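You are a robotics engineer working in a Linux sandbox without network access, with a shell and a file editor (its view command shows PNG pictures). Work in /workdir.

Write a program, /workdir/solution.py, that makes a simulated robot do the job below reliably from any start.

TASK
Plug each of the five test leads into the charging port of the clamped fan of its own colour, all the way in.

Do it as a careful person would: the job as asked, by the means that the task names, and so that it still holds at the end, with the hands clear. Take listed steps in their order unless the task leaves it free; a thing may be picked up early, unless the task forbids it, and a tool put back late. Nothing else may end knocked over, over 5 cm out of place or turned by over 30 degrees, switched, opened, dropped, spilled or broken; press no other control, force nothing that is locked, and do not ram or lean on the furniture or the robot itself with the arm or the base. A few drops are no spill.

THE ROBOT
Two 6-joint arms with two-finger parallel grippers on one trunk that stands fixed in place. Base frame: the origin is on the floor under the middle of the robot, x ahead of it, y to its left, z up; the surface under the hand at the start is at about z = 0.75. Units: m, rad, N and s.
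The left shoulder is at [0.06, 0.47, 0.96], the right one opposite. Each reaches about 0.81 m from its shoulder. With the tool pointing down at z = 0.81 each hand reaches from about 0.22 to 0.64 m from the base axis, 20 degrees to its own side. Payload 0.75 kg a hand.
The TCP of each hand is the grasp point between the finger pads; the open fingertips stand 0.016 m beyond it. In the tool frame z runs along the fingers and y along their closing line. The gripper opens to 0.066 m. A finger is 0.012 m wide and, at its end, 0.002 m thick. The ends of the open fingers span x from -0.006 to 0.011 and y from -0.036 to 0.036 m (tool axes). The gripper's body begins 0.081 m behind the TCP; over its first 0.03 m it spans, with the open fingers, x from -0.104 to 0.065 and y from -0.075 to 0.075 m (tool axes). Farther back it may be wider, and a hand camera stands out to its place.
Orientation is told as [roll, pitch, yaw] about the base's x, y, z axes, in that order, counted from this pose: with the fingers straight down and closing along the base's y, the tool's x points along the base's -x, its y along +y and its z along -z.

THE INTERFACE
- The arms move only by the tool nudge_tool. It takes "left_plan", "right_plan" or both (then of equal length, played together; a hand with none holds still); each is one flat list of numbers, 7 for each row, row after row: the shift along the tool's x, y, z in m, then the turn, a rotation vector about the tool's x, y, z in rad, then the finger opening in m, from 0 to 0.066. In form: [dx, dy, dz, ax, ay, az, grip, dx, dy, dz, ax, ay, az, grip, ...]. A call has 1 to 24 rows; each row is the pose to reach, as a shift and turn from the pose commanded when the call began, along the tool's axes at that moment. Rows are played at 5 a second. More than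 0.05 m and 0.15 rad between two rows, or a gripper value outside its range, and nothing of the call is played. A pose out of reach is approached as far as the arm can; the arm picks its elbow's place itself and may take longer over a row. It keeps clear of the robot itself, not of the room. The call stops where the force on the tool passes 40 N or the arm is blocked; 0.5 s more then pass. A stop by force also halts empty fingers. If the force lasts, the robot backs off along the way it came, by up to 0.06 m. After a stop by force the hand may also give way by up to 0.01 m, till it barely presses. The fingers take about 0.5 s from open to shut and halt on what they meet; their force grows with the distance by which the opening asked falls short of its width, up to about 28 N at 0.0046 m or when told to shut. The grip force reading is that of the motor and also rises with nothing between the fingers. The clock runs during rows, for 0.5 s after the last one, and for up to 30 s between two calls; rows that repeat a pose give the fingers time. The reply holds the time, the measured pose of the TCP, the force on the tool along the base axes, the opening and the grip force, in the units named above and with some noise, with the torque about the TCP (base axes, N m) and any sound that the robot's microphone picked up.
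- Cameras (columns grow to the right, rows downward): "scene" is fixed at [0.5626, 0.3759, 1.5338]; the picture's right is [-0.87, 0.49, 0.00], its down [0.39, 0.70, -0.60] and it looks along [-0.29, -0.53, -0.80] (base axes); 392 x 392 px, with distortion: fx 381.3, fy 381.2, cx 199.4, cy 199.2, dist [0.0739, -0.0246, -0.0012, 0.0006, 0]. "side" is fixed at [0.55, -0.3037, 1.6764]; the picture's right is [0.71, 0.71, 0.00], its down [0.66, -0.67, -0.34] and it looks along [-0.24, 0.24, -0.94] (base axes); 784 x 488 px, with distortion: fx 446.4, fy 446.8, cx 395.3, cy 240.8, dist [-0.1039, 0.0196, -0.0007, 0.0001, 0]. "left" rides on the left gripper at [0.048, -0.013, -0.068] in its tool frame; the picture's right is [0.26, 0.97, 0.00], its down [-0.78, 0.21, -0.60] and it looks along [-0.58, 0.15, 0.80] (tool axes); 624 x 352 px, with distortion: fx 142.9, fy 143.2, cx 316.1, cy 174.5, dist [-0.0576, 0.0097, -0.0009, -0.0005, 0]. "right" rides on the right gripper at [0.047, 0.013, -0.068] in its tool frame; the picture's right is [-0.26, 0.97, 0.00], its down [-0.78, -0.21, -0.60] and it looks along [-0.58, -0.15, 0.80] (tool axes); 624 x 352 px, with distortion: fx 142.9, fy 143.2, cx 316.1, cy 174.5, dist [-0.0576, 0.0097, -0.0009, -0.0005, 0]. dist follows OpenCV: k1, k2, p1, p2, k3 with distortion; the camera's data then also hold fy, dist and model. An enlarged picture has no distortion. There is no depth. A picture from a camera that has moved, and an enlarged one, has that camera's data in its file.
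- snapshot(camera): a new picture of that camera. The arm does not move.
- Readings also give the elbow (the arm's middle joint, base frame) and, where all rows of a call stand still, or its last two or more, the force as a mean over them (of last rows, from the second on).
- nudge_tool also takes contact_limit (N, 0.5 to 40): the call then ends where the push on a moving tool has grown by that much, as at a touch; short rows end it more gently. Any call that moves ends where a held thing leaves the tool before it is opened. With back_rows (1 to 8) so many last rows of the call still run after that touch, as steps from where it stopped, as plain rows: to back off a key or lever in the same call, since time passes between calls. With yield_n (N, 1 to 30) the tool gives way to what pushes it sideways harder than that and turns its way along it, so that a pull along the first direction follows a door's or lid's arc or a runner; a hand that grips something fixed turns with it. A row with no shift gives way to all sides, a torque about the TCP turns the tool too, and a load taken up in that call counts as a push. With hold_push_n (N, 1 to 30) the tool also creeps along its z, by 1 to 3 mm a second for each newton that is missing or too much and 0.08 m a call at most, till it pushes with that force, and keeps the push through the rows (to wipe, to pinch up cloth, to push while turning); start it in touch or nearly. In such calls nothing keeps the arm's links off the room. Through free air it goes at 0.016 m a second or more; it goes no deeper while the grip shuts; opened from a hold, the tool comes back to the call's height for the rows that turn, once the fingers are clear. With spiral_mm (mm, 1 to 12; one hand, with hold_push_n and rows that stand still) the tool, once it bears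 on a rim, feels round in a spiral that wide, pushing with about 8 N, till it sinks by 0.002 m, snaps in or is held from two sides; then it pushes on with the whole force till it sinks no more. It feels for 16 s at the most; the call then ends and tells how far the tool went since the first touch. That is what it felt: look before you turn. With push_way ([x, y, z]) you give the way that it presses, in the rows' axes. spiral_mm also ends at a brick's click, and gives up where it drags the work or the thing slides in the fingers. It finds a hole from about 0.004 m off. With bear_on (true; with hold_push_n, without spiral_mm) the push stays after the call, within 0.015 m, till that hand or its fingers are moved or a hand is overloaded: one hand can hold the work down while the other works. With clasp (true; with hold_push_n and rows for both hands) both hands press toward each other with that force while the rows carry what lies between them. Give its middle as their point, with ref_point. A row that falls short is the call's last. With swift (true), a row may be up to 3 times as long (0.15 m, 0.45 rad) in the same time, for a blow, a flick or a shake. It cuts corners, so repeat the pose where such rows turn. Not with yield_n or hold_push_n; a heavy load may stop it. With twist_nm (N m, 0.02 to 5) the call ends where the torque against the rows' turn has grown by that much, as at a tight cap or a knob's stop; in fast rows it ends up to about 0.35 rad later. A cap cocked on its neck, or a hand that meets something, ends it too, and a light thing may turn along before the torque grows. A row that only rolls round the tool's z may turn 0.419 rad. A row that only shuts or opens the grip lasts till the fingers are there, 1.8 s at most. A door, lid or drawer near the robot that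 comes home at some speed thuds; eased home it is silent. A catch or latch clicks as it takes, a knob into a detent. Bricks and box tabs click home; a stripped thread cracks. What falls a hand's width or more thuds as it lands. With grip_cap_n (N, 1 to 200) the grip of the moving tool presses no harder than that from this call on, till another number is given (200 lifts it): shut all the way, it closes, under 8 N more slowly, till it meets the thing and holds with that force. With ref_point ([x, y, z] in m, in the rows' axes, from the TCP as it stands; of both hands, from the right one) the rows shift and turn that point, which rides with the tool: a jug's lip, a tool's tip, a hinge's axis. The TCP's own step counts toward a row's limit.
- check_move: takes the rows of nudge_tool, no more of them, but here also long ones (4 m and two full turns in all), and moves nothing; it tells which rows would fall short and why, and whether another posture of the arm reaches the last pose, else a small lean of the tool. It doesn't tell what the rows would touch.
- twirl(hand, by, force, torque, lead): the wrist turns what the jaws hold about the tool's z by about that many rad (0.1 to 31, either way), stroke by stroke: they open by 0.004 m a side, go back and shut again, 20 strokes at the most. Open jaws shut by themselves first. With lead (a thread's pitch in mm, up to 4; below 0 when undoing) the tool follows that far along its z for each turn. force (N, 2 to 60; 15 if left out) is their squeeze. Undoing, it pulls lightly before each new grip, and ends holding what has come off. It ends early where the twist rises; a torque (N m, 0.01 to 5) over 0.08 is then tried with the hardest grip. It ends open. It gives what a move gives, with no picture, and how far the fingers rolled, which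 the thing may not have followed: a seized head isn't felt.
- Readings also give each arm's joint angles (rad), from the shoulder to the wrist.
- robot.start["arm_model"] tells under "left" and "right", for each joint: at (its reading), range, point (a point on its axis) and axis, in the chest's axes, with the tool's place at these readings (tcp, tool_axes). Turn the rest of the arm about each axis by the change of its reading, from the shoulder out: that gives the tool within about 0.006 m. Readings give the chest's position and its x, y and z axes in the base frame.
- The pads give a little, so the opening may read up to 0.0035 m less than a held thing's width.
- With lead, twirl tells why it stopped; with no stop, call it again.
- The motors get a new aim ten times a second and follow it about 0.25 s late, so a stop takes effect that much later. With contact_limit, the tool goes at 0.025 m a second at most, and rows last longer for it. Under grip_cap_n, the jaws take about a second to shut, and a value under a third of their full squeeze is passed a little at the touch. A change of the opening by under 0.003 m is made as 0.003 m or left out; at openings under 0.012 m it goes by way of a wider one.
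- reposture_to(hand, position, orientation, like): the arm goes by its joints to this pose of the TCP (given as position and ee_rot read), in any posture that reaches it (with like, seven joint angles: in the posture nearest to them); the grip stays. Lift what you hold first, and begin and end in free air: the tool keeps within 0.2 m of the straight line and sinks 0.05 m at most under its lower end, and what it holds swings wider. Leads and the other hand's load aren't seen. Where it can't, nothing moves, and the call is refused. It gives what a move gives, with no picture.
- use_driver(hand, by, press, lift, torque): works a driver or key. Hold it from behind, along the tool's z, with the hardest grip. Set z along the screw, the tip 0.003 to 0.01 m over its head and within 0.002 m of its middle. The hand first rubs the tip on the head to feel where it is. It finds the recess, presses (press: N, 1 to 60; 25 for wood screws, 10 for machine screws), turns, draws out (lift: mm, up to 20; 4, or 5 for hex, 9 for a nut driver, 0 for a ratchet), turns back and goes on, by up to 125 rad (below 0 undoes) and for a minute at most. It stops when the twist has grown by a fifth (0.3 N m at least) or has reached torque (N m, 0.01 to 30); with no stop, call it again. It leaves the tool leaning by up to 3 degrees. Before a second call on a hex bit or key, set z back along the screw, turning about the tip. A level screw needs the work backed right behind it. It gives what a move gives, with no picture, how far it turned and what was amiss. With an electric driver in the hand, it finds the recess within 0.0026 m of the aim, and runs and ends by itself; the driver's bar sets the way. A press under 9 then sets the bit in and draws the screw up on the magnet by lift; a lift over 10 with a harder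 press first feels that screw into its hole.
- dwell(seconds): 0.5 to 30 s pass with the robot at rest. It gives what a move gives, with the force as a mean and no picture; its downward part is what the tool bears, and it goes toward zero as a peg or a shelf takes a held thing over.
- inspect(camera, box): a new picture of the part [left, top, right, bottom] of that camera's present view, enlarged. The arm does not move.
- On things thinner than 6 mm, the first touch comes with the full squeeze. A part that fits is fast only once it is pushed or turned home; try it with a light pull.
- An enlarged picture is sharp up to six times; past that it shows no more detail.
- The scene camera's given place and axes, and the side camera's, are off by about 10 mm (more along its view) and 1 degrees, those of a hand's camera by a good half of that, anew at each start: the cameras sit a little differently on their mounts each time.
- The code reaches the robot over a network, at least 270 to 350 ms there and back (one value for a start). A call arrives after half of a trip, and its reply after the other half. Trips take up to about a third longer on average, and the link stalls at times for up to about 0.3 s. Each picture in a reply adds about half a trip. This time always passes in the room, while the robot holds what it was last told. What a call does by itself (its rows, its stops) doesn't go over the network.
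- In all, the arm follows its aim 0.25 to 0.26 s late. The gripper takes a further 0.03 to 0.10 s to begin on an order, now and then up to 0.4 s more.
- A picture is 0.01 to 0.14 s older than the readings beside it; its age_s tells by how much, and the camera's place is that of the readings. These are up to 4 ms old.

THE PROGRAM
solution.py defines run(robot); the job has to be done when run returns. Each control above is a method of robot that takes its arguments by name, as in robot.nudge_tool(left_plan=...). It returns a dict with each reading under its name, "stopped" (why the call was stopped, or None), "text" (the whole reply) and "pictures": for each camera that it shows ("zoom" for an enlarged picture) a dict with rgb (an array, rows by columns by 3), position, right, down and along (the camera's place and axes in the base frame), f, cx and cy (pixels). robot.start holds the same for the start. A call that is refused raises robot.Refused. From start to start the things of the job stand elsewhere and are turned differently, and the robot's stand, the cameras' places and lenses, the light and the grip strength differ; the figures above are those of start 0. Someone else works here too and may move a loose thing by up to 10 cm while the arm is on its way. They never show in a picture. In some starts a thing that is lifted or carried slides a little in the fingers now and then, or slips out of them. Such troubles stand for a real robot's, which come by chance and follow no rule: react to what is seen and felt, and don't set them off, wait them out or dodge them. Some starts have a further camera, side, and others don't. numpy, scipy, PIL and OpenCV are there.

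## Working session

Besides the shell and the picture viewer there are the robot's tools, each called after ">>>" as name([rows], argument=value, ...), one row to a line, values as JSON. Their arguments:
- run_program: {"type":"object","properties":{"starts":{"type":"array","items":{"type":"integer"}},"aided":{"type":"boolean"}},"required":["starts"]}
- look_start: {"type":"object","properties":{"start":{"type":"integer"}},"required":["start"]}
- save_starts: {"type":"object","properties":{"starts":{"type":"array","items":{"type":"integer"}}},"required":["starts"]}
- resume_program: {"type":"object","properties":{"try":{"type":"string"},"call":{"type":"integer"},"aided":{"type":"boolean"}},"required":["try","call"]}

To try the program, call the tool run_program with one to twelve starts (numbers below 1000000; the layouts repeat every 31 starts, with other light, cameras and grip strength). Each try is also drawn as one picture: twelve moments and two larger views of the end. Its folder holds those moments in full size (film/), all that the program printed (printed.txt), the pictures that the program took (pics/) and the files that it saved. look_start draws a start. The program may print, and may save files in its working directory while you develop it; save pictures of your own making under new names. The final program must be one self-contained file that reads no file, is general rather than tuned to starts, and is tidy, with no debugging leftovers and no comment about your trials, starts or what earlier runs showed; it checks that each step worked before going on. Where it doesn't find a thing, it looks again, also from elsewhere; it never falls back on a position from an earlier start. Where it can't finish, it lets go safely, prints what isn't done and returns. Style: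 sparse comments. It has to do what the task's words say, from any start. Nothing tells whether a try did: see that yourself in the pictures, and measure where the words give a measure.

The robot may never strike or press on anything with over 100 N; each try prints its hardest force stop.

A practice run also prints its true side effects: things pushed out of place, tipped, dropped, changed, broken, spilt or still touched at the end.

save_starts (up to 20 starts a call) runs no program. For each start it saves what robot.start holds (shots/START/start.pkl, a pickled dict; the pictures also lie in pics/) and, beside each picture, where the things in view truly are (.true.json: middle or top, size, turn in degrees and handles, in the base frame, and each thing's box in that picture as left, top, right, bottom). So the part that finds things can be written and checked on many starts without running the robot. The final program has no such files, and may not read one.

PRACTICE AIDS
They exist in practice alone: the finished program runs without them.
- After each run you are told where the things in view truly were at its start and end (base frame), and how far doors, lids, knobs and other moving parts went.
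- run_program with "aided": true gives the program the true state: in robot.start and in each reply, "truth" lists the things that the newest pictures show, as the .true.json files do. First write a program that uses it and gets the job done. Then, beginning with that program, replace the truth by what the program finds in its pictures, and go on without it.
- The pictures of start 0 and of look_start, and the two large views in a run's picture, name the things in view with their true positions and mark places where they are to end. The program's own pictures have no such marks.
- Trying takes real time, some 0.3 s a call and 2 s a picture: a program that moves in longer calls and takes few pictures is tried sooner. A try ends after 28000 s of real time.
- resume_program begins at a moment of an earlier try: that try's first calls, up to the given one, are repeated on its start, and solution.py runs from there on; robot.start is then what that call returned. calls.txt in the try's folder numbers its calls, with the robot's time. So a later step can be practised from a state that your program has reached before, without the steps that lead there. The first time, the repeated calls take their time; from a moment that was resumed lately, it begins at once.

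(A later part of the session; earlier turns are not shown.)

```bash
cd /workdir && cat src/g_hand.py
```

```text
# ---------------------------------------------------------------- handling

class Trouble(Exception):
    pass


def port_pose(index, depth=0.0):
    return pose(position=(depth, (index - 2) * PORT_PITCH, 0))


def grip_for(pitch, back=0.0):
    """The tool's pose in a plug's frame: the fingers beside its body, their tips level with its underside."""
    tips = PLUG_MIDDLE + [-0.001 - back, 0, 0.005 * abs(np.sin(pitch)) - BODY[2] / 2]
    return pose(attitude(pitch), tips) @ pose(position=-FINGERTIP)


def backed(tool, distance):
    return tool @ pose(position=-distance * Z)


def room(tool, boxes):
    """The gap that the half-open fingers leave to these boxes, each given as its middle and half size."""
    edges = np.vstack([finger(RELEASE, sign, length)[6:] for length in np.arange(0, 0.08, 0.004) for sign in (-1, 1)])
    points = apply(tool, np.vstack([edges * [1, share, 1] for share in (1, 0.7, 0.4, 0.1)]))
    return min(((np.abs(points - middle) - half).max(1).min() for middle, half in boxes), default=np.inf)


def solids(filled):
    """Boxes around the fixture and the plugs that are in."""
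    boxes = [(port_pose(index, HANDLE[0] / 2)[:3, 3], HANDLE / 2) for index in range(5)]
    boxes += [(port_pose(index, -0.017)[:3, 3], (0.017, 0.007, 0.005)) for index in filled]
    return boxes + [((GROMMET[0] + 0.1, 0, -0.03), (0.105, 0.235, 0.07))]


class Hand:
    """What one arm can do at the fixture. Poses passed in and out are in the fixture's frame."""

    def __init__(self, robot, side):
        self.arm = Arm(robot, side)
        self.survey = None
        self.held, self.colour = None, None

    def world(self, T):
        return self.survey.frame @ T

    def local(self, T):
        return inverse(self.survey.frame) @ T

    def stretch(self, T):
        """How near the arm is to the end of its reach, or its camera to the robot's pedestal."""
        x, _, z = apply(self.world(T), CAMERA_CORNER)
        return max(self.arm.chain.stretch(self.world(T)), REACH - 5 * max(x - PEDESTAL[0], z - PEDESTAL[1]))

    def within_reach(self, T, limit=REACH):
        while self.arm.chain.stretch(T) > limit:
            toward = (self.arm.chain.points[1] - T[:3, 3]) * [1, 1, 0]
            T = moved(T, 0.002 * toward / norm(toward))
        return T

    def above(self, T):
        return self.within_reach(backed(T, max(0, CLEAR_HEIGHT - T[2, 3]) / max(0.6, -T[2, 2])))

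    def travel(self, T):
        """Moves the empty hand, over the fans and cords if it has far to go."""
        arm, target = self.arm, self.within_reach(self.world(T))
        near = norm((target - arm.tool)[:2, 3]) < 0.03
        if not ((near or arm.go(self.above(arm.tool), self.above(target))) and arm.go(target, pace=0.02, rest=1)):
            raise Trouble("the hand was stopped on its way")

    def park(self, shift=(0, 0, 0)):
        arm = self.arm
        clear = self.above(arm.tool)
        higher = self.within_reach(moved(clear, np.array([-0.01, 0, max(0, 0.93 - clear[2, 3])])), 0.955)
        arm.go(clear, higher, pose(attitude(-0.1), np.array([0.31, 0.39 * arm.sign, 1.0]) + shift))

    def best_grip(self, plugs, filled, steepest):
        """The easiest grip that suits a plug at all these places, as (cost, grip); the cost is infinite if none does."""
        best = (np.inf, None)
        cords = [(port_pose(index, -0.05)[:3, 3], (0.025, 0.004, 0.004)) for index in filled]
        for pitch, back in itertools.product(np.arange(-0.05, steepest - 0.01, -0.1), (0, 0.003, 0.006)):
            grip = grip_for(pitch, back)
            stretch = max(self.stretch(plug @ grip) for plug in plugs)
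            cost = 0.25 * abs(pitch - PITCH) + 10 * back + max(stretch, 0.9) + 4 * max(stretch - 0.945, 0)
            if stretch < REACH - 0.003 and cost < best[0]:
                gap = min(room(plug @ grip, solids(filled)) for plug in plugs)
                cost += 30 * max(0.007 - gap, 0) + 10 * max(0.004 - room(plugs[0] @ grip, cords), 0)
                if gap > 0.002 and cost < best[0]:
                    best = (cost, grip)
        return best

    # Calibration

    def find_fingers(self):
        arm, nominal, fits = self.arm, self.arm.mount, []
        for shift in ((0, 0, 0), (0.08, -0.08 * arm.sign, -0.04), (0.04, -0.2 * arm.sign, 0)):
            self.park(shift)
            views = []
            for opening in (0.025, 0.06):
                arm.set_grip(opening)
                views.append(arm.look(apply(arm.tool, FINGERTIP - 0.01 * Z), 3.5))
            fits.append(fit_mount(views, nominal))
            if fits[-1][1] > 0.75:
                break
        arm.mount = max(fits, key=lambda found: found[1])[0]
        log('fingers', [round(f[1], 2) for f in fits], mm(difference(np.eye(4), inverse(nominal) @ arm.mount)))

    def find_fixture(self):
        """Finds the fans and calibrates the arm on their ports. Returns their colours from right to left."""
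        arm, mount = self.arm, self.arm.mount
        for x, y, z, pitch in ((0.33, 0.06, 1.02, -0.3), (0.3, 0.0, 1.05, -0.2), (0.42, 0.08, 1.02, -0.4),
                               (0.34, 0.2, 1.05, -0.3), (0.28, 0.06, 1.0, -0.45)):
            arm.offsets, arm.mount, arm.grip = np.zeros(6), mount, OPEN
            arm.go(self.within_reach(pose(attitude(pitch), (x, y * arm.sign, z)), 0.955), rest=1)
            view = arm.look()
            fans = find_fans(view, arm.camera(view))
            if fans:
                self.survey = Survey(arm, view, fans[1])
                with contextlib.suppress(Trouble):
                    if self.sight_ports():
                        return fans[0]
                self.park()
            log('FIXTURE MISSED', fans)
        raise Trouble("the fans were not found")

    def sight_ports(self):
        arm, survey = self.arm, self.survey
        near = [index for index in range(5)[::-arm.sign] if self.stretch(port_pose(index) @ grip_for(PITCH)) < 0.95]
        outer, middle, inner = (near[0], near[len(near) // 2], near[-1]) if near else (2 + 2 * arm.sign,) * 3
        inward = -arm.sign * Y
        for index, offset, pitch, spread in ((middle, [-0.07, 0, 0.05], -0.4, 0),
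                                             (middle, [-0.04, 0, 0.06] - 0.02 * inward, -0.45, 2),
                                             (outer, [-0.085, 0, -0.01] + 0.01 * inward, -0.35, 0),
                                             (outer, [-0.03, 0, 0.02], -0.35, 0),
                                             (inner, [-0.085, 0, -0.01], -0.35, 0),
                                             (inner, [-0.03, 0, 0.02], -0.35, 0)):
            self.travel(port_pose(index) @ pose(attitude(pitch), offset))
            for other in sorted(range(max(0, index - spread), min(5, index + spread + 1)), key=lambda k: abs(k - index)):
                if spread == 0 or other != index:
                    self.sight_port(other)
            if len(survey.sightings) == 5 and spread:
                return False
        return survey.agreeing() >= max(5, len(survey.sightings) - 7)

    def sight_port(self, index):
        arm, survey = self.arm, self.survey
        here = arm.lens.at(arm.joints, arm.width)
        if survey.hidden(here, index):
            return False
        return survey.sight(arm.look(survey.port(index)[:3, 3], 6 if survey.doubt(here, index) < 0.004 else 3.5), index)

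    def preview(self, index, grip):
        """Sights a port from the posture in which the plug will go in."""
        self.arm.grip = OPEN
        self.travel(port_pose(index, -0.008) @ grip)
        seen = self.sight_port(index)
        log('sight', seen, self.survey.residuals(self.survey.x)[-2:].round(1))

    # Looking for plugs

    def scan(self, y, filled):
        arm = self.arm
        arm.grip = OPEN
        self.travel(self.local(self.within_reach(self.world(pose(attitude(-0.25), (-0.055, y, 0.09))), 0.955)))
        view = arm.look(apply(arm.camera(), (0, -0.62, 1)), 1.8)
        return TableMap(view, self.local(arm.camera(view)), arm.mount, filled)

    def look_at(self, plug, grip, distance=0.03):
        arm = self.arm
        arm.grip = 0.05
        self.travel(backed(plug @ grip, distance))
        view = arm.look(apply(self.world(plug), PLUG_MIDDLE), 6)
        return view, self.local(arm.camera(view))

    def measure_lying(self, plug, grip, colour):
        """A close look at a loose plug: its exact pose, or None."""
        for distance in (0.03, 0.055):
            view, camera = self.look_at(plug, grip, distance)
            found, share = plug_on_table(view, camera, self.arm.mount, plug, colour)
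            log('lying', round(share, 2), mm(apply(found, PLUG_MIDDLE) - [0, 0, LYING]), Rotation.from_matrix(found[:3, :3]).as_euler('xyz').round(2))
            if share > 0.45:
                return found
        return None

    def measure_seated(self, index, grip, colour):
        """A close look at the plug in a port: its pose and how far it is from home, or None."""
        home = self.local(self.survey.port(index)) @ pose(position=TIP[0] * X)
        for distance in (0.03, 0.05):
            view, camera = self.look_at(home, grip, distance)
            found, share = plug_in_port(view, camera, self.arm.mount, home, colour)
            log('seated', colour, round(share, 2), round(colour_share(view, inverse(camera) @ found, colour), 2), mm(difference(home, found)))
            if share > 0.5:
                error = difference(home, found)
                return found, max(-error[0], 0.012 * abs(error[5]))
        return None

    def measure_held(self):
        arm = self.arm
        if arm.width < 0.0095:
            raise Trouble("the plug slipped out")
        view = arm.look(apply(arm.tool @ self.held, PLUG_MIDDLE + 0.002 * X), 6)
        held, share = plug_in_hand(view, arm.mount, self.held, self.colour)
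        log('held', round(share, 2), mm(difference(np.eye(4), inverse(self.held) @ held)), arm.width)
        if share > 0.35:
            self.held = held

    # Moving plugs

    def advance(self, target, point, way):
        """Leads a point of the tool along a line until it is just short of the target or meets something there."""
        arm, stalls = self.arm, 0

        def remaining():
            return apply(target, point) - apply(arm.tool, point)

        for _ in range(25):
            before = remaining()
            left = before @ way
            if left < 0.002 or stalls == 2:
                return
            off_line = left > 0.005 and norm(before - left * way) > 0.0006 + 0.12 * left
            step = 0.001 if off_line else 0.004 if left > 0.007 else min(0.0025, left - 0.0008)
            if not arm.steer(target, point, way, step):
                raise Trouble("the hand was stopped on its way down")
            stalls = stalls + 1 if left - remaining() @ way < 0.0005 and left < 0.0045 else 0
            log('  0.0', mm(-remaining()), arm.force.round(), level=2)

    def grasp(self, plug, grip, colour):
        """Shuts the fingers on a plug; higher up if a cord lies beside it."""
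        arm, target = self.arm, self.world(plug @ grip)
        arm.grip = 0.02
        arm.go(backed(target, 0.017), pace=0.008)
        self.advance(target, FINGERTIP, target[:3, 2])
        for again in (True, False):
            arm.set_grip(0.0)
            gap = (apply(arm.tool, FINGERTIP) - apply(target, FINGERTIP)) @ self.world(plug)[:3, :3]
            log('pick', mm(gap), arm.width)
            if 0.0102 < arm.width < 0.0126:
                self.held, self.colour = inverse(grip) @ pose(position=-gap * [1, 0, 1]), colour
                return
            if arm.width < 0.0102 or not again:
                break
            arm.set_grip(0.02)
            arm.go(moved(target, 0.014 * Z), pace=0.005)
            self.advance(moved(target, 0.0025 * Z), FINGERTIP, -Z)
        self.let_go()
        raise Trouble("the fingers did not close on the plug")

    def pick(self, plug, grip, colour):
        self.grasp(plug, grip, colour)
        self.carry(moved(plug, np.array([min(-0.003, -0.015 - plug[0, 3]), 0, 0.02])))
        self.measure_held()

    def plug(self):
        return self.local(self.arm.tool @ self.held)

    def carry(self, *plugs):
        stops = [self.within_reach(self.world(plug @ inverse(self.held)), REACH + 0.005) for plug in plugs]
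        if not self.arm.go(*stops, pace=0.012, rest=1):
            raise Trouble("the hand was stopped while carrying")

    def bring(self, goal, filled):
        """Carries the held plug to the goal, around the plugs that are already in."""
        (x, y, z), end = self.plug()[:3, 3], goal[1, 3]
        passed = [port for port in (port_pose(index)[1, 3] for index in filled) if min(y, end) - 0.04 < port < max(y, end) + 0.04]
        if passed:
            last = end if goal[2, 3] < -0.01 else np.clip(end, min(passed) - 0.04, max(passed) + 0.04)
            stops = [(-0.05, y, z), (-0.05, y, 0.02), (-0.05, last, 0.02)]
        else:
            stops = [(min(x, -0.03), y, max(z, goal[2, 3]))]
        self.carry(*[pose(position=stop) for stop in stops], goal)

    def let_go(self):
        arm = self.arm
        arm.relax()
        arm.set_grip(RELEASE)
        self.held = None
        arm.go(self.within_reach(backed(arm.tool, 0.032)), pace=0.008, rest=1)

    def lay_down(self, spot, filled):
        self.bring(moved(spot, 0.03 * Z), filled)
        self.carry(moved(spot, 0.012 * Z))
        self.advance(self.world(spot @ inverse(self.held)), apply(self.held, PLUG_MIDDLE), -Z)
        self.let_go()

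    # Plugging in

    def depth(self, index):
        """Where the held plug's end is, seen from a port's mouth."""
        return (inverse(self.survey.port(index)) @ self.arm.tool @ self.held)[:3, 3]

    def push_in(self, index, offset):
        """Leads the plug into the port in short steps and presses it home. True if it went in."""
        arm, port = self.arm, self.survey.port(index)
        target, way, tip = port @ pose(position=offset) @ inverse(self.held), port[:3, 0], self.held[:3, 3]
        arm.sounds, push, progress, waits = "", 0.0, 1.0, 0
        for _ in range(45):
            before = self.depth(index) - offset
            advance, more = (0.003 if before[0] < -0.007 else 0.002), 0.0
            waiting = -0.0045 < before[0] < 0.001 and norm(before[1:]) > 0.0007 and waits < 8 and not push
            if waiting:
                advance, waits = 0.0004 * (before[0] < -0.001), waits + 1
            elif before[0] >= -0.001 and progress < 0.001:
                advance, more = max(progress, 0.0), 2.5
            push += more
            if push > (26 if before[0] > 0.0022 else 11):
                return False
            moved_on = arm.steer(target, tip, way, advance, more)
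            depth = self.depth(index)[0]
            progress = depth - before[0] + 0.001 * waiting
            log(' %4.1f' % push, mm(self.depth(index)), arm.force.round(), arm.sounds, level=2)
            if "snap" in arm.sounds or depth > TIP[0] + 0.002:
                arm.steer(target, tip, way, 0.001, 2.5 if push < 20 else 0.0)
                return True
            if not moved_on or arm.width < 0.0095:
                return False
        return False

    def withdraw(self, index, *stops):
        """Draws the held plug straight out of a port and carries it on."""
        arm = self.arm
        arm.relax()
        arm.play(arm.path([moved(arm.aim, -0.014 * self.survey.port(index)[:3, 0])], 0.004))
        self.carry(port_pose(index, -0.024), *stops)

    def insert(self, index):
        for y, z in ((0, 0), (0, 0), (0, 0.8), (0, -0.8), (0.8, 0), (-0.8, 0), (0, 1.5), (0, -1.5)):
            self.measure_held()
            tool = port_pose(index, TIP[0]) @ inverse(self.held)
            if room(tool, solids(())) < 0.001 or self.stretch(tool) > REACH + 0.003 or tool[2, 2] > -0.7:
                raise Trouble("the plug sits badly in the fingers")
            done = self.push_in(index, np.array([0, y, z]) / 1000)
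            log('push', done, mm(self.depth(index)), self.arm.sounds, 'sighted')
            if done or self.depth(index)[0] > TIP[0] - 0.0005:
                return self.let_go()
            self.withdraw(index, port_pose(index, -0.016))
        raise Trouble("the plug did not go in")
```

```bash
cd /workdir && cat src/h_job.py
```

```text
# ---------------------------------------------------------------- the job

def side_of(plug):
    return apply(plug, PLUG_MIDDLE)[1]


def excess(value, scale):
    return (max(value, 0.0) / scale) ** 2


class Job:
    def __init__(self, robot):
        self.robot = robot
        self.hands = [Hand(robot, side) for side in ("left", "right")]
        self.active = None
        self.ports, self.anchors, self.lying, self.seated = {}, {}, {}, set()
        self.misses = {colour: [] for colour in COLOURS}
        self.failures = dict.fromkeys(COLOURS, 0)

    def use(self, hand):
        if self.active not in (None, hand):
            self.active.park()
        self.active = hand
        return hand

    def prepare(self):
        for hand in self.hands:
            hand.park()
        tables = []
        for hand in self.hands:
            self.use(hand).find_fingers()
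            self.ports = {colour: index for index, colour in enumerate(hand.find_fixture())}
            log(hand.arm.side, ' '.join(self.ports), hand.survey.agreeing(), len(hand.survey.sightings) - 5, mm(hand.survey.x[:6]), mm(hand.survey.x[12:16]))
            tables.append(hand.scan(0.1 * hand.arm.sign, ()))
        cords = sum(table.cords() for table in tables)
        self.anchors = {colour: grommet(index) for colour, index in zip(COLOURS, linear_sum_assignment(-cords)[1])}
        log('anchors', linear_sum_assignment(-cords)[1], cords.max(1).round(2))
        self.note(tables)

    def waiting(self):
        return [colour for colour in self.ports if colour not in self.seated]

    def filled(self):
        return [self.ports[colour] for colour in self.seated]

    def home(self, colour):
        return port_pose(self.ports[colour], TIP[0])

    # Finding plugs

    def sightings(self, tables):
        """The likeliest place of each plug that is still to be found, as (score, pose)."""
        best = {}
        for table in tables:
            for score, colour, plug in table.plugs(self.waiting()):
                score -= 0.3 * sum(norm((plug - miss)[:2, 3]) < 0.015 for miss in self.misses[colour])
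                tethered = norm(apply(plug, PLUG_MIDDLE) - self.anchors[colour]) < CORD + 0.02
                if tethered and colour not in self.lying and score > best.get(colour, (0.45,))[0]:
                    best[colour] = (score, plug)
        return best

    def note(self, tables):
        for colour, (score, plug) in self.sightings(tables).items():
            log('  seen', colour, round(score, 2), mm(apply(plug, PLUG_MIDDLE)[:2]), round(heading(plug), 2), level=2)
            if score > 0.65:
                self.lying[colour] = plug

    def search(self, colour, y):
        """Looks for a plug from several places, and last of all in its port."""
        self.lying.pop(colour, None)
        anchor, tables, score = self.anchors[colour][1], [], 0.0
        for y in (y, anchor - 0.04 * np.sign(y - anchor), anchor - 0.12, anchor + 0.1):
            station = pose(attitude(PITCH), (0, y, 0))
            hand = min(self.hands, key=lambda hand: max(hand.stretch(station), 0.95) + 1e-3 * (hand is not self.active))
            tables.append(self.use(hand).scan(y, self.filled()))
            score, plug = self.sightings(tables).get(colour, (0.0, None))
            if score > 0.8:
                break
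        if score:
            log('  seen', colour, round(score, 2), mm(apply(plug, PLUG_MIDDLE)[:2]), round(heading(plug), 2), level=2)
            self.lying[colour] = plug
            return
        self.misses[colour] = []
        if not self.confirm(colour):
            raise Trouble("the plug was not found")

    # Planning

    def overhang(self, colour, y):
        """How much this lead, once plugged in, hinders picking up a plug that lies at y."""
        port, anchor = side_of(self.home(colour)), self.anchors[colour][1]
        toward = np.sign(port - anchor)
        under = min(0.06 + (port - y) * toward, max((y - anchor) * toward - 0.015, 0.06 - abs(y - port)))
        return min(excess(under, 0.015), 6.0)

    def spot_cost(self, colour, y, places, done):
        """How bad it is to lay a plug at y, with the loose plugs at `places` and the leads in `done` plugged in."""
        anchor = self.anchors[colour][1]
        cost = sum(self.overhang(other, y) for other in done) + 2 * ((y - anchor) * (places[colour] - anchor) < 0)
        cost += excess(abs(y - anchor) - 0.09, 0.03) + excess(abs(y) - 0.23, 0.01)
        cost += sum(excess(0.035 - abs(y - place), 0.01) for other, place in places.items() if other != colour)
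        return cost + sum(excess(0.022 - abs(y - anchor[1]), 0.025 if other in done else 0.01)
                          for other, anchor in self.anchors.items())

    def rehearse(self, order):
        """The cost of plugging in this order, and its steps; a plug that a lead would cover is moved aside first."""
        places = {colour: side_of(self.lying[colour]) for colour in order}
        cost, steps, done = 0.0, [], list(self.seated)
        for colour in order:
            port = side_of(self.home(colour))
            beyond = port + np.sign(port - self.anchors[colour][1]) * np.array([0.043, 0.052, 0.063])
            for other in order[order.index(colour) + 1:]:
                effort, y = min((1 + self.overhang(colour, y) + self.spot_cost(other, y, places, done), y) for y in beyond)
                cost += min(effort, self.overhang(colour, places[other]))
                if effort + self.failures[other] < self.overhang(colour, places[other]):
                    places[other] = y
                    steps.append((other, y))
            start = places.pop(colour)
            cost += 0.1 * sum((side_of(self.home(other)) - start) * (side_of(self.home(other)) - port) < 0 for other in done)
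            cost += 0.01 * self.failures[colour] * len(places)
            steps.append((colour, None))
            done.append(colour)
        return cost, steps

    def choose(self, plugs, steepest, hands=None):
        """The hand and grip that suit a plug at all these places, or None."""
        options = [(*hand.best_grip(plugs, self.filled(), steepest), hand) for hand in hands or self.hands]
        cost, grip, hand = min(options, key=lambda option: option[0] + 0.01 * (option[2] is not self.active))
        return None if grip is None else (hand, grip)

    def free_spots(self, colour, near):
        """Places to lay a plug, best first."""
        places = {other: side_of(plug) for other, plug in self.lying.items() if other in self.waiting()}
        places[colour] = self.anchors[colour][1]
        ys = sorted(span(0.24, 0.008), key=lambda y: self.spot_cost(colour, y, places, self.seated) + 10 * abs(y - near))
        return [lying_at(SPOT_X, y) for y in ys[:30]]

    # Doing

    def take(self, colour, goal, steepest):
        """Looks closely at a plug and picks it up for the goal. None if it lay elsewhere and the plan needs redoing."""
        guess = self.lying[colour]
        hand, grip = self.choose([guess, goal], steepest)
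        log('TAKE', colour, hand.arm.side, 'pitch', round(np.arcsin(grip[0, 2]), 2), 'to', mm(goal[:3, 3]))
        if goal[2, 3] > LYING:
            self.use(hand).preview(self.ports[colour], grip)
        plug = self.use(hand).measure_lying(guess, grip, colour)
        if plug is None:
            self.misses[colour].append(guess)
            self.search(colour, side_of(guess))
            return None
        self.lying[colour] = plug
        choice = self.choose([plug, goal], steepest, [hand])
        change = choice and difference(guess @ grip, plug @ choice[1])
        if choice is None or norm(change[:3]) > 0.016 or norm(change[3:]) > 0.4:
            return None
        del self.lying[colour]
        self.misses[colour] = []
        hand.pick(plug, choice[1], colour)
        return hand

    def move(self, colour, spots):
        """Lays a plug at the first of these spots that it can be brought to and plugged in from."""
        spot = next((spot for spot in spots if self.choose([self.lying[colour], spot], -0.75)
                     and self.choose([spot, self.home(colour)], -0.65)), None)
        if spot is None:
            self.misses[colour].append(self.lying.pop(colour))
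            raise Trouble("the plug is out of reach")
        hand = self.take(colour, spot, -0.75)
        if hand:
            hand.lay_down(spot, self.filled())
            self.search(colour, side_of(spot))

    def plug_in(self, colour):
        if not self.choose([self.lying[colour], self.home(colour)], -0.65):
            return self.move(colour, self.free_spots(colour, side_of(self.lying[colour])))
        hand = self.take(colour, self.home(colour), -0.65)
        if hand:
            hand.bring(port_pose(self.ports[colour], -0.018), self.filled())
            hand.insert(self.ports[colour])
            if not self.confirm(colour):
                raise Trouble("the plug did not stay in")

    def confirm(self, colour):
        """Looks whether a plug is straight and all the way in, and seats it anew if it is not."""
        self.seated.discard(colour)
        index = self.ports[colour]
        hand, grip = self.choose([self.home(colour)], -0.65)
        for reseated in range(4):
            found = self.use(hand).measure_seated(index, grip, colour)
            if found and found[1] < 0.0012:
                self.seated.add(colour)
                return True
            if found is None or reseated == 3:
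                return False
            hand.grasp(found[0], grip, colour)
            detour = [moved(port_pose(index, depth), 0.02 * Z) for depth in (-0.05, -0.014)] if reseated else []
            hand.withdraw(index, *detour, port_pose(index, -0.016))
            hand.insert(index)

    def set_down(self):
        """Frees the hand after a trouble: a plug that is still held is laid on the table."""
        hand = self.active
        if hand is None or hand.held is None:
            return
        with contextlib.suppress(Trouble, self.robot.Refused):
            if hand.arm.width > 0.0095:
                spots = [spot for spot in self.free_spots(hand.colour, side_of(hand.plug()))
                         if hand.stretch(spot @ inverse(hand.held)) < REACH]
                if spots:
                    hand.lay_down(spots[0], self.filled())
        if hand.held is not None:
            hand.let_go()

    def attempt(self, colour, action, *arguments):
        try:
            action(colour, *arguments)
        except (Trouble, self.robot.Refused) as trouble:
            print(f"{colour} lead: {trouble}")
            log('TROUBLE', colour, trouble)
            self.failures[colour] += 1
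            self.set_down()

    def step(self):
        """Does the next thing. False if there is nothing left to try."""
        hopeful = [colour for colour in self.waiting() if self.failures[colour] < 7]
        lost = [colour for colour in hopeful if colour not in self.lying]
        known = [colour for colour in hopeful if colour in self.lying]
        if lost and (not known or self.failures[lost[0]] < 4):
            self.attempt(lost[0], self.search, self.anchors[lost[0]][1] - 0.03)
        elif known:
            cost, steps = min(map(self.rehearse, itertools.permutations(known)), key=lambda plan: plan[0])
            log('plan', round(cost, 2), ' '.join(c + ('' if y is None else '>%d' % (y * 1000)) for c, y in steps))
            colour, y = steps[0]
            if y is None:
                self.attempt(colour, self.plug_in)
            else:
                self.attempt(colour, self.move, [lying_at(SPOT_X, y)])
        return bool(hopeful)

    def work(self):
        self.prepare()
        for _ in range(60):
            if not self.step():
                before = len(self.seated)
                for colour in sorted(self.seated, key=self.ports.get, reverse=self.active.arm.sign > 0):
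                    self.attempt(colour, self.confirm)
                if len(self.seated) == before:
                    return


def run(robot):
    job = Job(robot)
    try:
        job.work()
    except (Trouble, robot.Refused) as trouble:
        print("Stopped:", trouble)
    finally:
        job.set_down()
        if job.active:
            job.active.park()
    missing = [colour for colour in COLOURS if colour not in job.seated]
    print("Not plugged in: " + ", ".join(missing) if missing else "All five leads are plugged in.")
```

```bash
cd /workdir && cat src/c_port.py src/d_survey.py src/e_plug.py
```

```text
# ---------------------------------------------------------------- ports

def find_port(view, camera, centre, search):
    """The port near `centre` (both in the fixture's frame): its pixel, apparent scale and contrast, or None."""
    step = 0.00015 if search < 0.008 else 0.00025
    n = int((search + 0.008) / step)
    ys, zs = np.meshgrid(*[np.arange(-n, n + 1) * step] * 2)
    to_camera = inverse(camera)
    uv = view.project(apply(to_camera, centre + ys[..., None] * Y + zs[..., None] * Z))
    grey = cv2.GaussianBlur(view.rgb.mean(2), (0, 0), 0.7)
    flat = view.sample(uv, grey)
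    allowed = cv2.erode(view.holds(uv, 1).astype(np.uint8), np.ones((int(0.006 / step), int(0.012 / step)), np.uint8))
    allowed = (allowed > 0) & (np.hypot(ys, zs) <= search)
    best = (0.0,)
    for scale in (0.86, 0.93, 1.0, 1.07, 1.15) if search >= 0.008 else (1.0,):
        a, b = PORT_HALF * scale / step
        odd = lambda size: int(size / 2) * 2 + 1
        inner = np.log(cv2.blur(flat ** 2, (odd(1.8 * a), odd(1.5 * b))) ** 0.5 + 12)
        rim = PORT_RIM * scale / step
        level = np.log(cv2.blur(flat, (odd(1.8 * a), odd(0.6 * rim))) + 12)
        upright = np.log(cv2.blur(flat, (odd(0.6 * rim), odd(1.5 * b))) + 12)
        sides = [np.roll(level, s * round(b + rim / 2), 0) for s in (-1, 1)]
        sides += [np.roll(upright, s * round(a + rim / 2), 1) for s in (-1, 1)]
        score = np.where(allowed, 0.7 * np.min(sides, 0) + 0.3 * np.mean(sides, 0) - inner, 0)
        row, column = np.unravel_index(score.argmax(), score.shape)
        best = max(best, (score[row, column], row, column, a, b))
    if best[0] < 0.42:
        return None
    score, row, column, a, b = best
    middle, half = np.array([column, row], float), np.array([a, b])
    for axis in (0, 1, 0, 1):
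        lo, hi = np.round(middle[1 - axis] + np.array([-0.65, 0.65]) * half[1 - axis]).astype(int)
        slope = np.gradient((flat if axis == 0 else flat.T)[lo:hi + 1].mean(0))
        edges = []
        for sign in (-1, 1):
            near = round(middle[axis] + sign * half[axis]) + np.arange(-round(0.0007 / step), round(0.0005 / step) + 1)[::sign] * sign
            edges.append(peaks(near.astype(float), sign * slope[np.clip(near, 0, 2 * n)][None])[0][0])
        middle[axis], half[axis] = np.mean(edges), (edges[1] - edges[0]) / 2
    spot = centre + np.r_[0, (middle - n) * step]
    return view.project(apply(to_camera, spot)), half * step / PORT_HALF, score, spot


class Survey:
    """The row of ports as one arm sees it. Fitting it also calibrates that arm's joints and camera."""

    SIGMA = np.r_[0.02, 0.012, 0.012, 0.045, 0.035, 0.045, [0.0006] * 3, [0.002] * 3,
                  0.05, 0.05, 0.0004, 0.08, [0.0003] * 15]

    def __init__(self, arm, overview, ports):
        self.arm, self.mount = arm, arm.mount
        self.x = self.prior = np.r_[np.zeros(12), ports.mean(0), np.zeros(16)]
        pixels = overview.project(apply(inverse(arm.camera(overview)), ports))
        self.sightings = [(overview, index, uv, 6.0) for index, uv in enumerate(pixels)]
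        self.refit()

    @property
    def frame(self):
        """The fixture's frame: at the middle port, x into it, z up."""
        return pose(turn(self.x[15] * Z), self.x[12:15])

    def port(self, index, x=None):
        """A port's pose: x points into it, z up."""
        x = self.x if x is None else x
        offset = (index - 2) * PORT_PITCH * Y + x[16 + 3 * index:19 + 3 * index]
        return pose(turn(x[15] * Z), x[12:15]) @ pose(position=offset)

    def camera(self, view, x):
        return self.arm.chain.tool(view.joints + x[:6]) @ self.mount @ twist(x[6:12])

    def doubt(self, view, index):
        """How far from its expected place, within the fan's face, the port may appear in this view."""
        def seen(x):
            return apply(inverse(self.camera(view, x)), self.port(index, x)[:3, 3])

        camera = inverse(self.port(index)) @ self.camera(view, self.x)

        def on_face(x):
            ray = camera[:3, :3] @ seen(x)
            return (camera[:3, 3] - ray * camera[0, 3] / ray[0])[1:]

        J = np.array([on_face(self.x + step) for step in 1e-6 * np.eye(len(self.x))]).T * 1e6
        return np.sqrt(np.linalg.eigvalsh(J @ self.covariance @ J.T).max())

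    def hidden(self, view, index):
        camera = self.camera(view, self.x)
        rim = apply(self.port(index), [[0, y, z] for y in (-0.0065, 0, 0.0065) for z in (-0.003, 0.003)])
        uv = view.project(apply(inverse(camera), rim))
        return not (view.holds(uv) & clear_of(finger_shapes(view, self.arm.mount), uv, 0)).all()

    def sight(self, view, index):
        """Looks for a port in a view and takes it into the fit if it agrees with the rest."""
        if self.hidden(view, index):
            return False
        search = min(0.035, 0.0015 + 3 * self.doubt(view, index))
        found = find_port(view, inverse(self.port(index)) @ self.camera(view, self.x), np.zeros(3), search)
        if found is None:
            return False
        self.sightings.append((view, index, found[0], 1.0))
        self.refit()
        return True

    def residuals(self, x):
        cameras = {id(view): inverse(self.camera(view, x)) for view, *_ in self.sightings}
        ports = [self.port(index, x)[:3, 3] for index in range(5)]
        return np.concatenate([(view.project(apply(cameras[id(view)], ports[index])) - uv) / noise
                               for view, index, uv, noise in self.sightings])

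    def refit(self):
        self.x, self.covariance = fit(self.residuals, self.x, self.prior, self.SIGMA, 1, soft=1000)
        self.x, self.covariance = fit(self.residuals, self.x, self.prior, self.SIGMA, 2, soft=3)
        self.arm.offsets, self.arm.mount = self.x[:6], self.mount @ twist(self.x[6:12])

    def agreeing(self):
        """How many close sightings the fit explains."""
        return int(np.sum(np.linalg.norm(self.residuals(self.x).reshape(-1, 2)[5:], axis=1) < 3))


# ---------------------------------------------------------------- plugs
# A plug's frame lies in the middle of its metal end, x pointing out of it, z across its flat side.

def lying_at(x, y, yaw=0.0):
    """The pose, in the fixture's frame, of a plug flat on the table with its middle at this place."""
    return pose(turn(yaw * Z), (x, y, LYING)) @ pose(position=-PLUG_MIDDLE)


def plug_parts():
    """Corners of the body, the metal tip and the strain relief."""
    signs = grid((-1, 1), (-1, 1), (-1, 1))
    octant = np.array([v for v in itertools.product(range(5), repeat=3) if sum(v) == 4])
    rounded = BODY / 2 - BODY_ROUND + BODY_ROUND * octant / np.linalg.norm(octant, axis=1)[:, None]
    body = (signs[:, None] * rounded).reshape(-1, 3) + PLUG_MIDDLE
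    section = signs[:4] * (Y + Z)
    tip = np.vstack([section * TIP / 2 - TIP[0] * X, section * TIP / 2 - TIP_CHAMFER[0] * X,
                     section * (TIP / 2 - TIP_CHAMFER)])
    angles = np.arange(16) * np.pi / 8
    ring = np.c_[np.zeros(16), np.cos(angles), np.sin(angles)]
    relief = np.vstack([ring * 0.003, ring * 0.00225 - RELIEF * X]) - (TIP[0] + BODY[0]) * X
    return body, tip, relief


def plug_edges(view, T, spacing):
    """Points of the visible outline of a plug at pose T in the camera's frame, and their normals in the picture."""
    parts = plug_parts()
    body, _, relief = (uv[hull(uv)] for uv in (view.project(apply(T, corners)) for corners in parts))
    edges = []
    for corners, cover in zip(parts, (relief, body, None)):
        weights, normals = outline(view, apply(T, corners), spacing)
        points = weights @ corners
        if cover is None:
            keep = weights[:, :16].any(1) & weights[:, 16:].any(1)
        else:
            keep = depth_in(cover, view.project(apply(T, points))) < -0.0004 * view.f[0] / T[2, 3]
        edges.append(np.c_[points, normals][keep])
    return np.hsplit(np.vstack(edges), [3])


def clear_of(shapes, uv, margin):
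    clear = np.ones(uv.shape[:-1], bool)
    for shape in shapes:
        clear &= depth_in(shape, uv) < -margin
    return clear


def colour_mask(view, colour):
    return likeness(tones(view.rgb, np.median(view.rgb[..., 1])), colour)


def search_plug(view, T, trials, blockers, colour, blur=0.2):
    """Of the trial twists of a plug about its middle, the one whose outline best fits the edges and the colour."""
    scale = view.f[0] / T[2, 3] / 1000
    image = cv2.GaussianBlur(np.dstack([np.sqrt(view.rgb), colour_mask(view, colour)]), (0, 0), blur * scale + 0.4)
    points, normals = plug_edges(view, T, 3.5 * blur * scale)
    turned = (points - PLUG_MIDDLE) @ Rotation.from_rotvec(trials[:, 3:]).as_matrix().transpose(0, 2, 1)
    uv = view.project(apply(T, turned + trials[:, None, :3] + PLUG_MIDDLE))
    gap = (1.75 * blur * scale + 0.5) * normals
    step = view.sample(uv - gap, image) - view.sample(uv + gap, image)
    score = np.minimum(np.linalg.norm(step[..., :3], axis=2), 2.0) + 2 * step[..., 3]
    usable = view.holds(uv, 2) & clear_of(blockers, uv, 0.2 * scale)
    best = trials[np.where(usable, score, 1.0).mean(1).argmax()]
    return T @ pose(position=PLUG_MIDDLE) @ twist(best) @ pose(position=-PLUG_MIDDLE)


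def fit_plug(view, T, expected, sigma, blockers):
    """Fits a plug's outline, starting at T. Poses are in the camera's frame; sigma is in the plug's.

    Returns the pose and the share of the outline that was found."""
    image = cv2.GaussianBlur(np.sqrt(view.rgb), (0, 0), 0.8)
    scale = view.f[0] / T[2, 3] / 1000
    middle = pose(position=PLUG_MIDDLE)
    x = difference(np.eye(4), inverse(expected @ middle) @ T @ middle)
    for reach in np.array([0.7, 0.5, 0.3, 0.2]) * scale + 1:
        points, normals = plug_edges(view, T, 0.2 * scale + 1)
        uv = view.project(apply(T, points))
        usable = view.holds(uv, reach) & clear_of(blockers, uv, 0.2 * scale)
        if usable.sum() < 20:
            return T, 0.0
        points, normals, uv = points[usable], normals[usable], uv[usable]
        offsets, values = profiles(view, image, uv, normals, round(reach))
        shift, strength = peaks(offsets, np.linalg.norm(np.gradient(values, axis=1), axis=2))
        found = uv + shift[:, None] * normals
        trust = np.clip(strength / 0.2, 0, 1)

        def residuals(x):
            uv = view.project(apply(expected @ middle @ twist(x), points - PLUG_MIDDLE))
            return ((uv - found) * normals).sum(1) * trust / 2

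        x, _ = fit(residuals, x, 0, sigma, 3, soft=max(0.35, reach / 10))
        T = expected @ middle @ twist(x) @ inverse(middle)
    return T, float(np.mean((np.abs(residuals(x)) < 0.5 * trust) & (trust > 0.4)))


def finger_shapes(view, mount, signs=(-1, 1)):
    shapes = [view.project(apply(inverse(mount), finger(view.width, sign, 0.055))) for sign in signs]
    return [uv[hull(uv)] for uv in shapes]


def plug_in_hand(view, mount, expected, colour):
    """The held plug's pose in the tool's frame, and the share of its outline that was found."""
    blockers = finger_shapes(view, mount, [np.sign(mount[1, 3])])
    T = inverse(mount) @ expected
    trials = grid(span(0.0105, 0.0007), [0], span(0.0045, 0.0009), [0], span(0.5, 0.1), [0])
    found, share = fit_plug(view, search_plug(view, T, trials, blockers, colour), T,
                            [0.004, 0.0003, 0.002, 0.02, 0.15, 0.02], blockers)
    return mount @ found, share


def plug_in_port(view, camera, mount, home, colour):
    """The pose of a plug that is in its port, straight or askew, and the share of its outline that was found."""
    fingers, expected = finger_shapes(view, mount), inverse(camera) @ home
    straight = grid(span(0.0035, 0.0005) - 0.002, span(0.001, 0.0005), [0], [0], [0], [0])
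    T = search_plug(view, expected, straight, fingers, colour)
    T, share = fit_plug(view, T, expected, [0.003, 0.0005, 0.0003, 0.02, 0.03, 0.02], fingers)
    if share < 0.6:
        askew = grid(span(0.0035, 0.0007) - 0.002, span(0.001, 0.001), [0], [0], span(0.2, 0.05), span(0.25, 0.025))
        askew[:, :3] += np.cross(askew[:, 3:], PLUG_MIDDLE)
        other = search_plug(view, expected, askew, fingers, colour)
        other, other_share = fit_plug(view, other, other, [0.003, 0.001, 0.001, 0.05, 0.05, 0.05], fingers)
        if other_share > share + 0.15:
            T, share = other, other_share
    return camera @ T, share


def colour_share(view, T, colour):
    """How much of a plug's body has this colour."""
    uv = view.project(apply(T, plug_parts()[0]))
    inside = cv2.fillConvexPoly(np.zeros(view.rgb.shape[:2], np.uint8), np.round(uv[hull(uv)]).astype(np.int32), 1)
    return float((colour_mask(view, colour) * inside).sum() / (inside.sum() + 1))


def plug_on_table(view, camera, mount, guess, colour):
    """A loose plug's pose near the guess, flat or propped on a cord, and the share of its outline that was found."""
    fingers, fits = finger_shapes(view, mount), []
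    level = inverse(camera) @ lying_at(*apply(guess, PLUG_MIDDLE)[:2], heading(guess))
    for end, propped in itertools.product((np.eye(4), pose(turn(np.pi * Z), 2 * PLUG_MIDDLE)), (0, 1)):
        heights, lifts = ((0.004, 0.01), span(0.002, 0.002)) if propped else ([0], [0])
        coarse = grid(span(0.014, 0.002), span(0.014, 0.002), heights, [0], [0], span(0.45, 0.15))
        fine = grid(span(0.003, 0.00075), span(0.0015, 0.00075), lifts, [0], [0], span(0.12, 0.06))
        T = search_plug(view, search_plug(view, level @ end, coarse, fingers, colour, 0.5), fine, fingers, colour)
        sigma = [0.003, 0.003, 0.003, 0.08, 0.08, 0.1] if propped else [0.003, 0.003, 0.0005, 0.02, 0.02, 0.1]
        for _ in range(1 + propped):
            T, share = fit_plug(view, T, T, sigma, fingers)
        if not propped or apply(camera @ T, PLUG_MIDDLE)[2] > LYING - 0.002:
            fits.append((share * min(1.0, 3 * colour_share(view, T, colour) ** 2) - 0.05 * propped, len(fits), T))
    share, _, T = max(fits)
    return camera @ T, share
```

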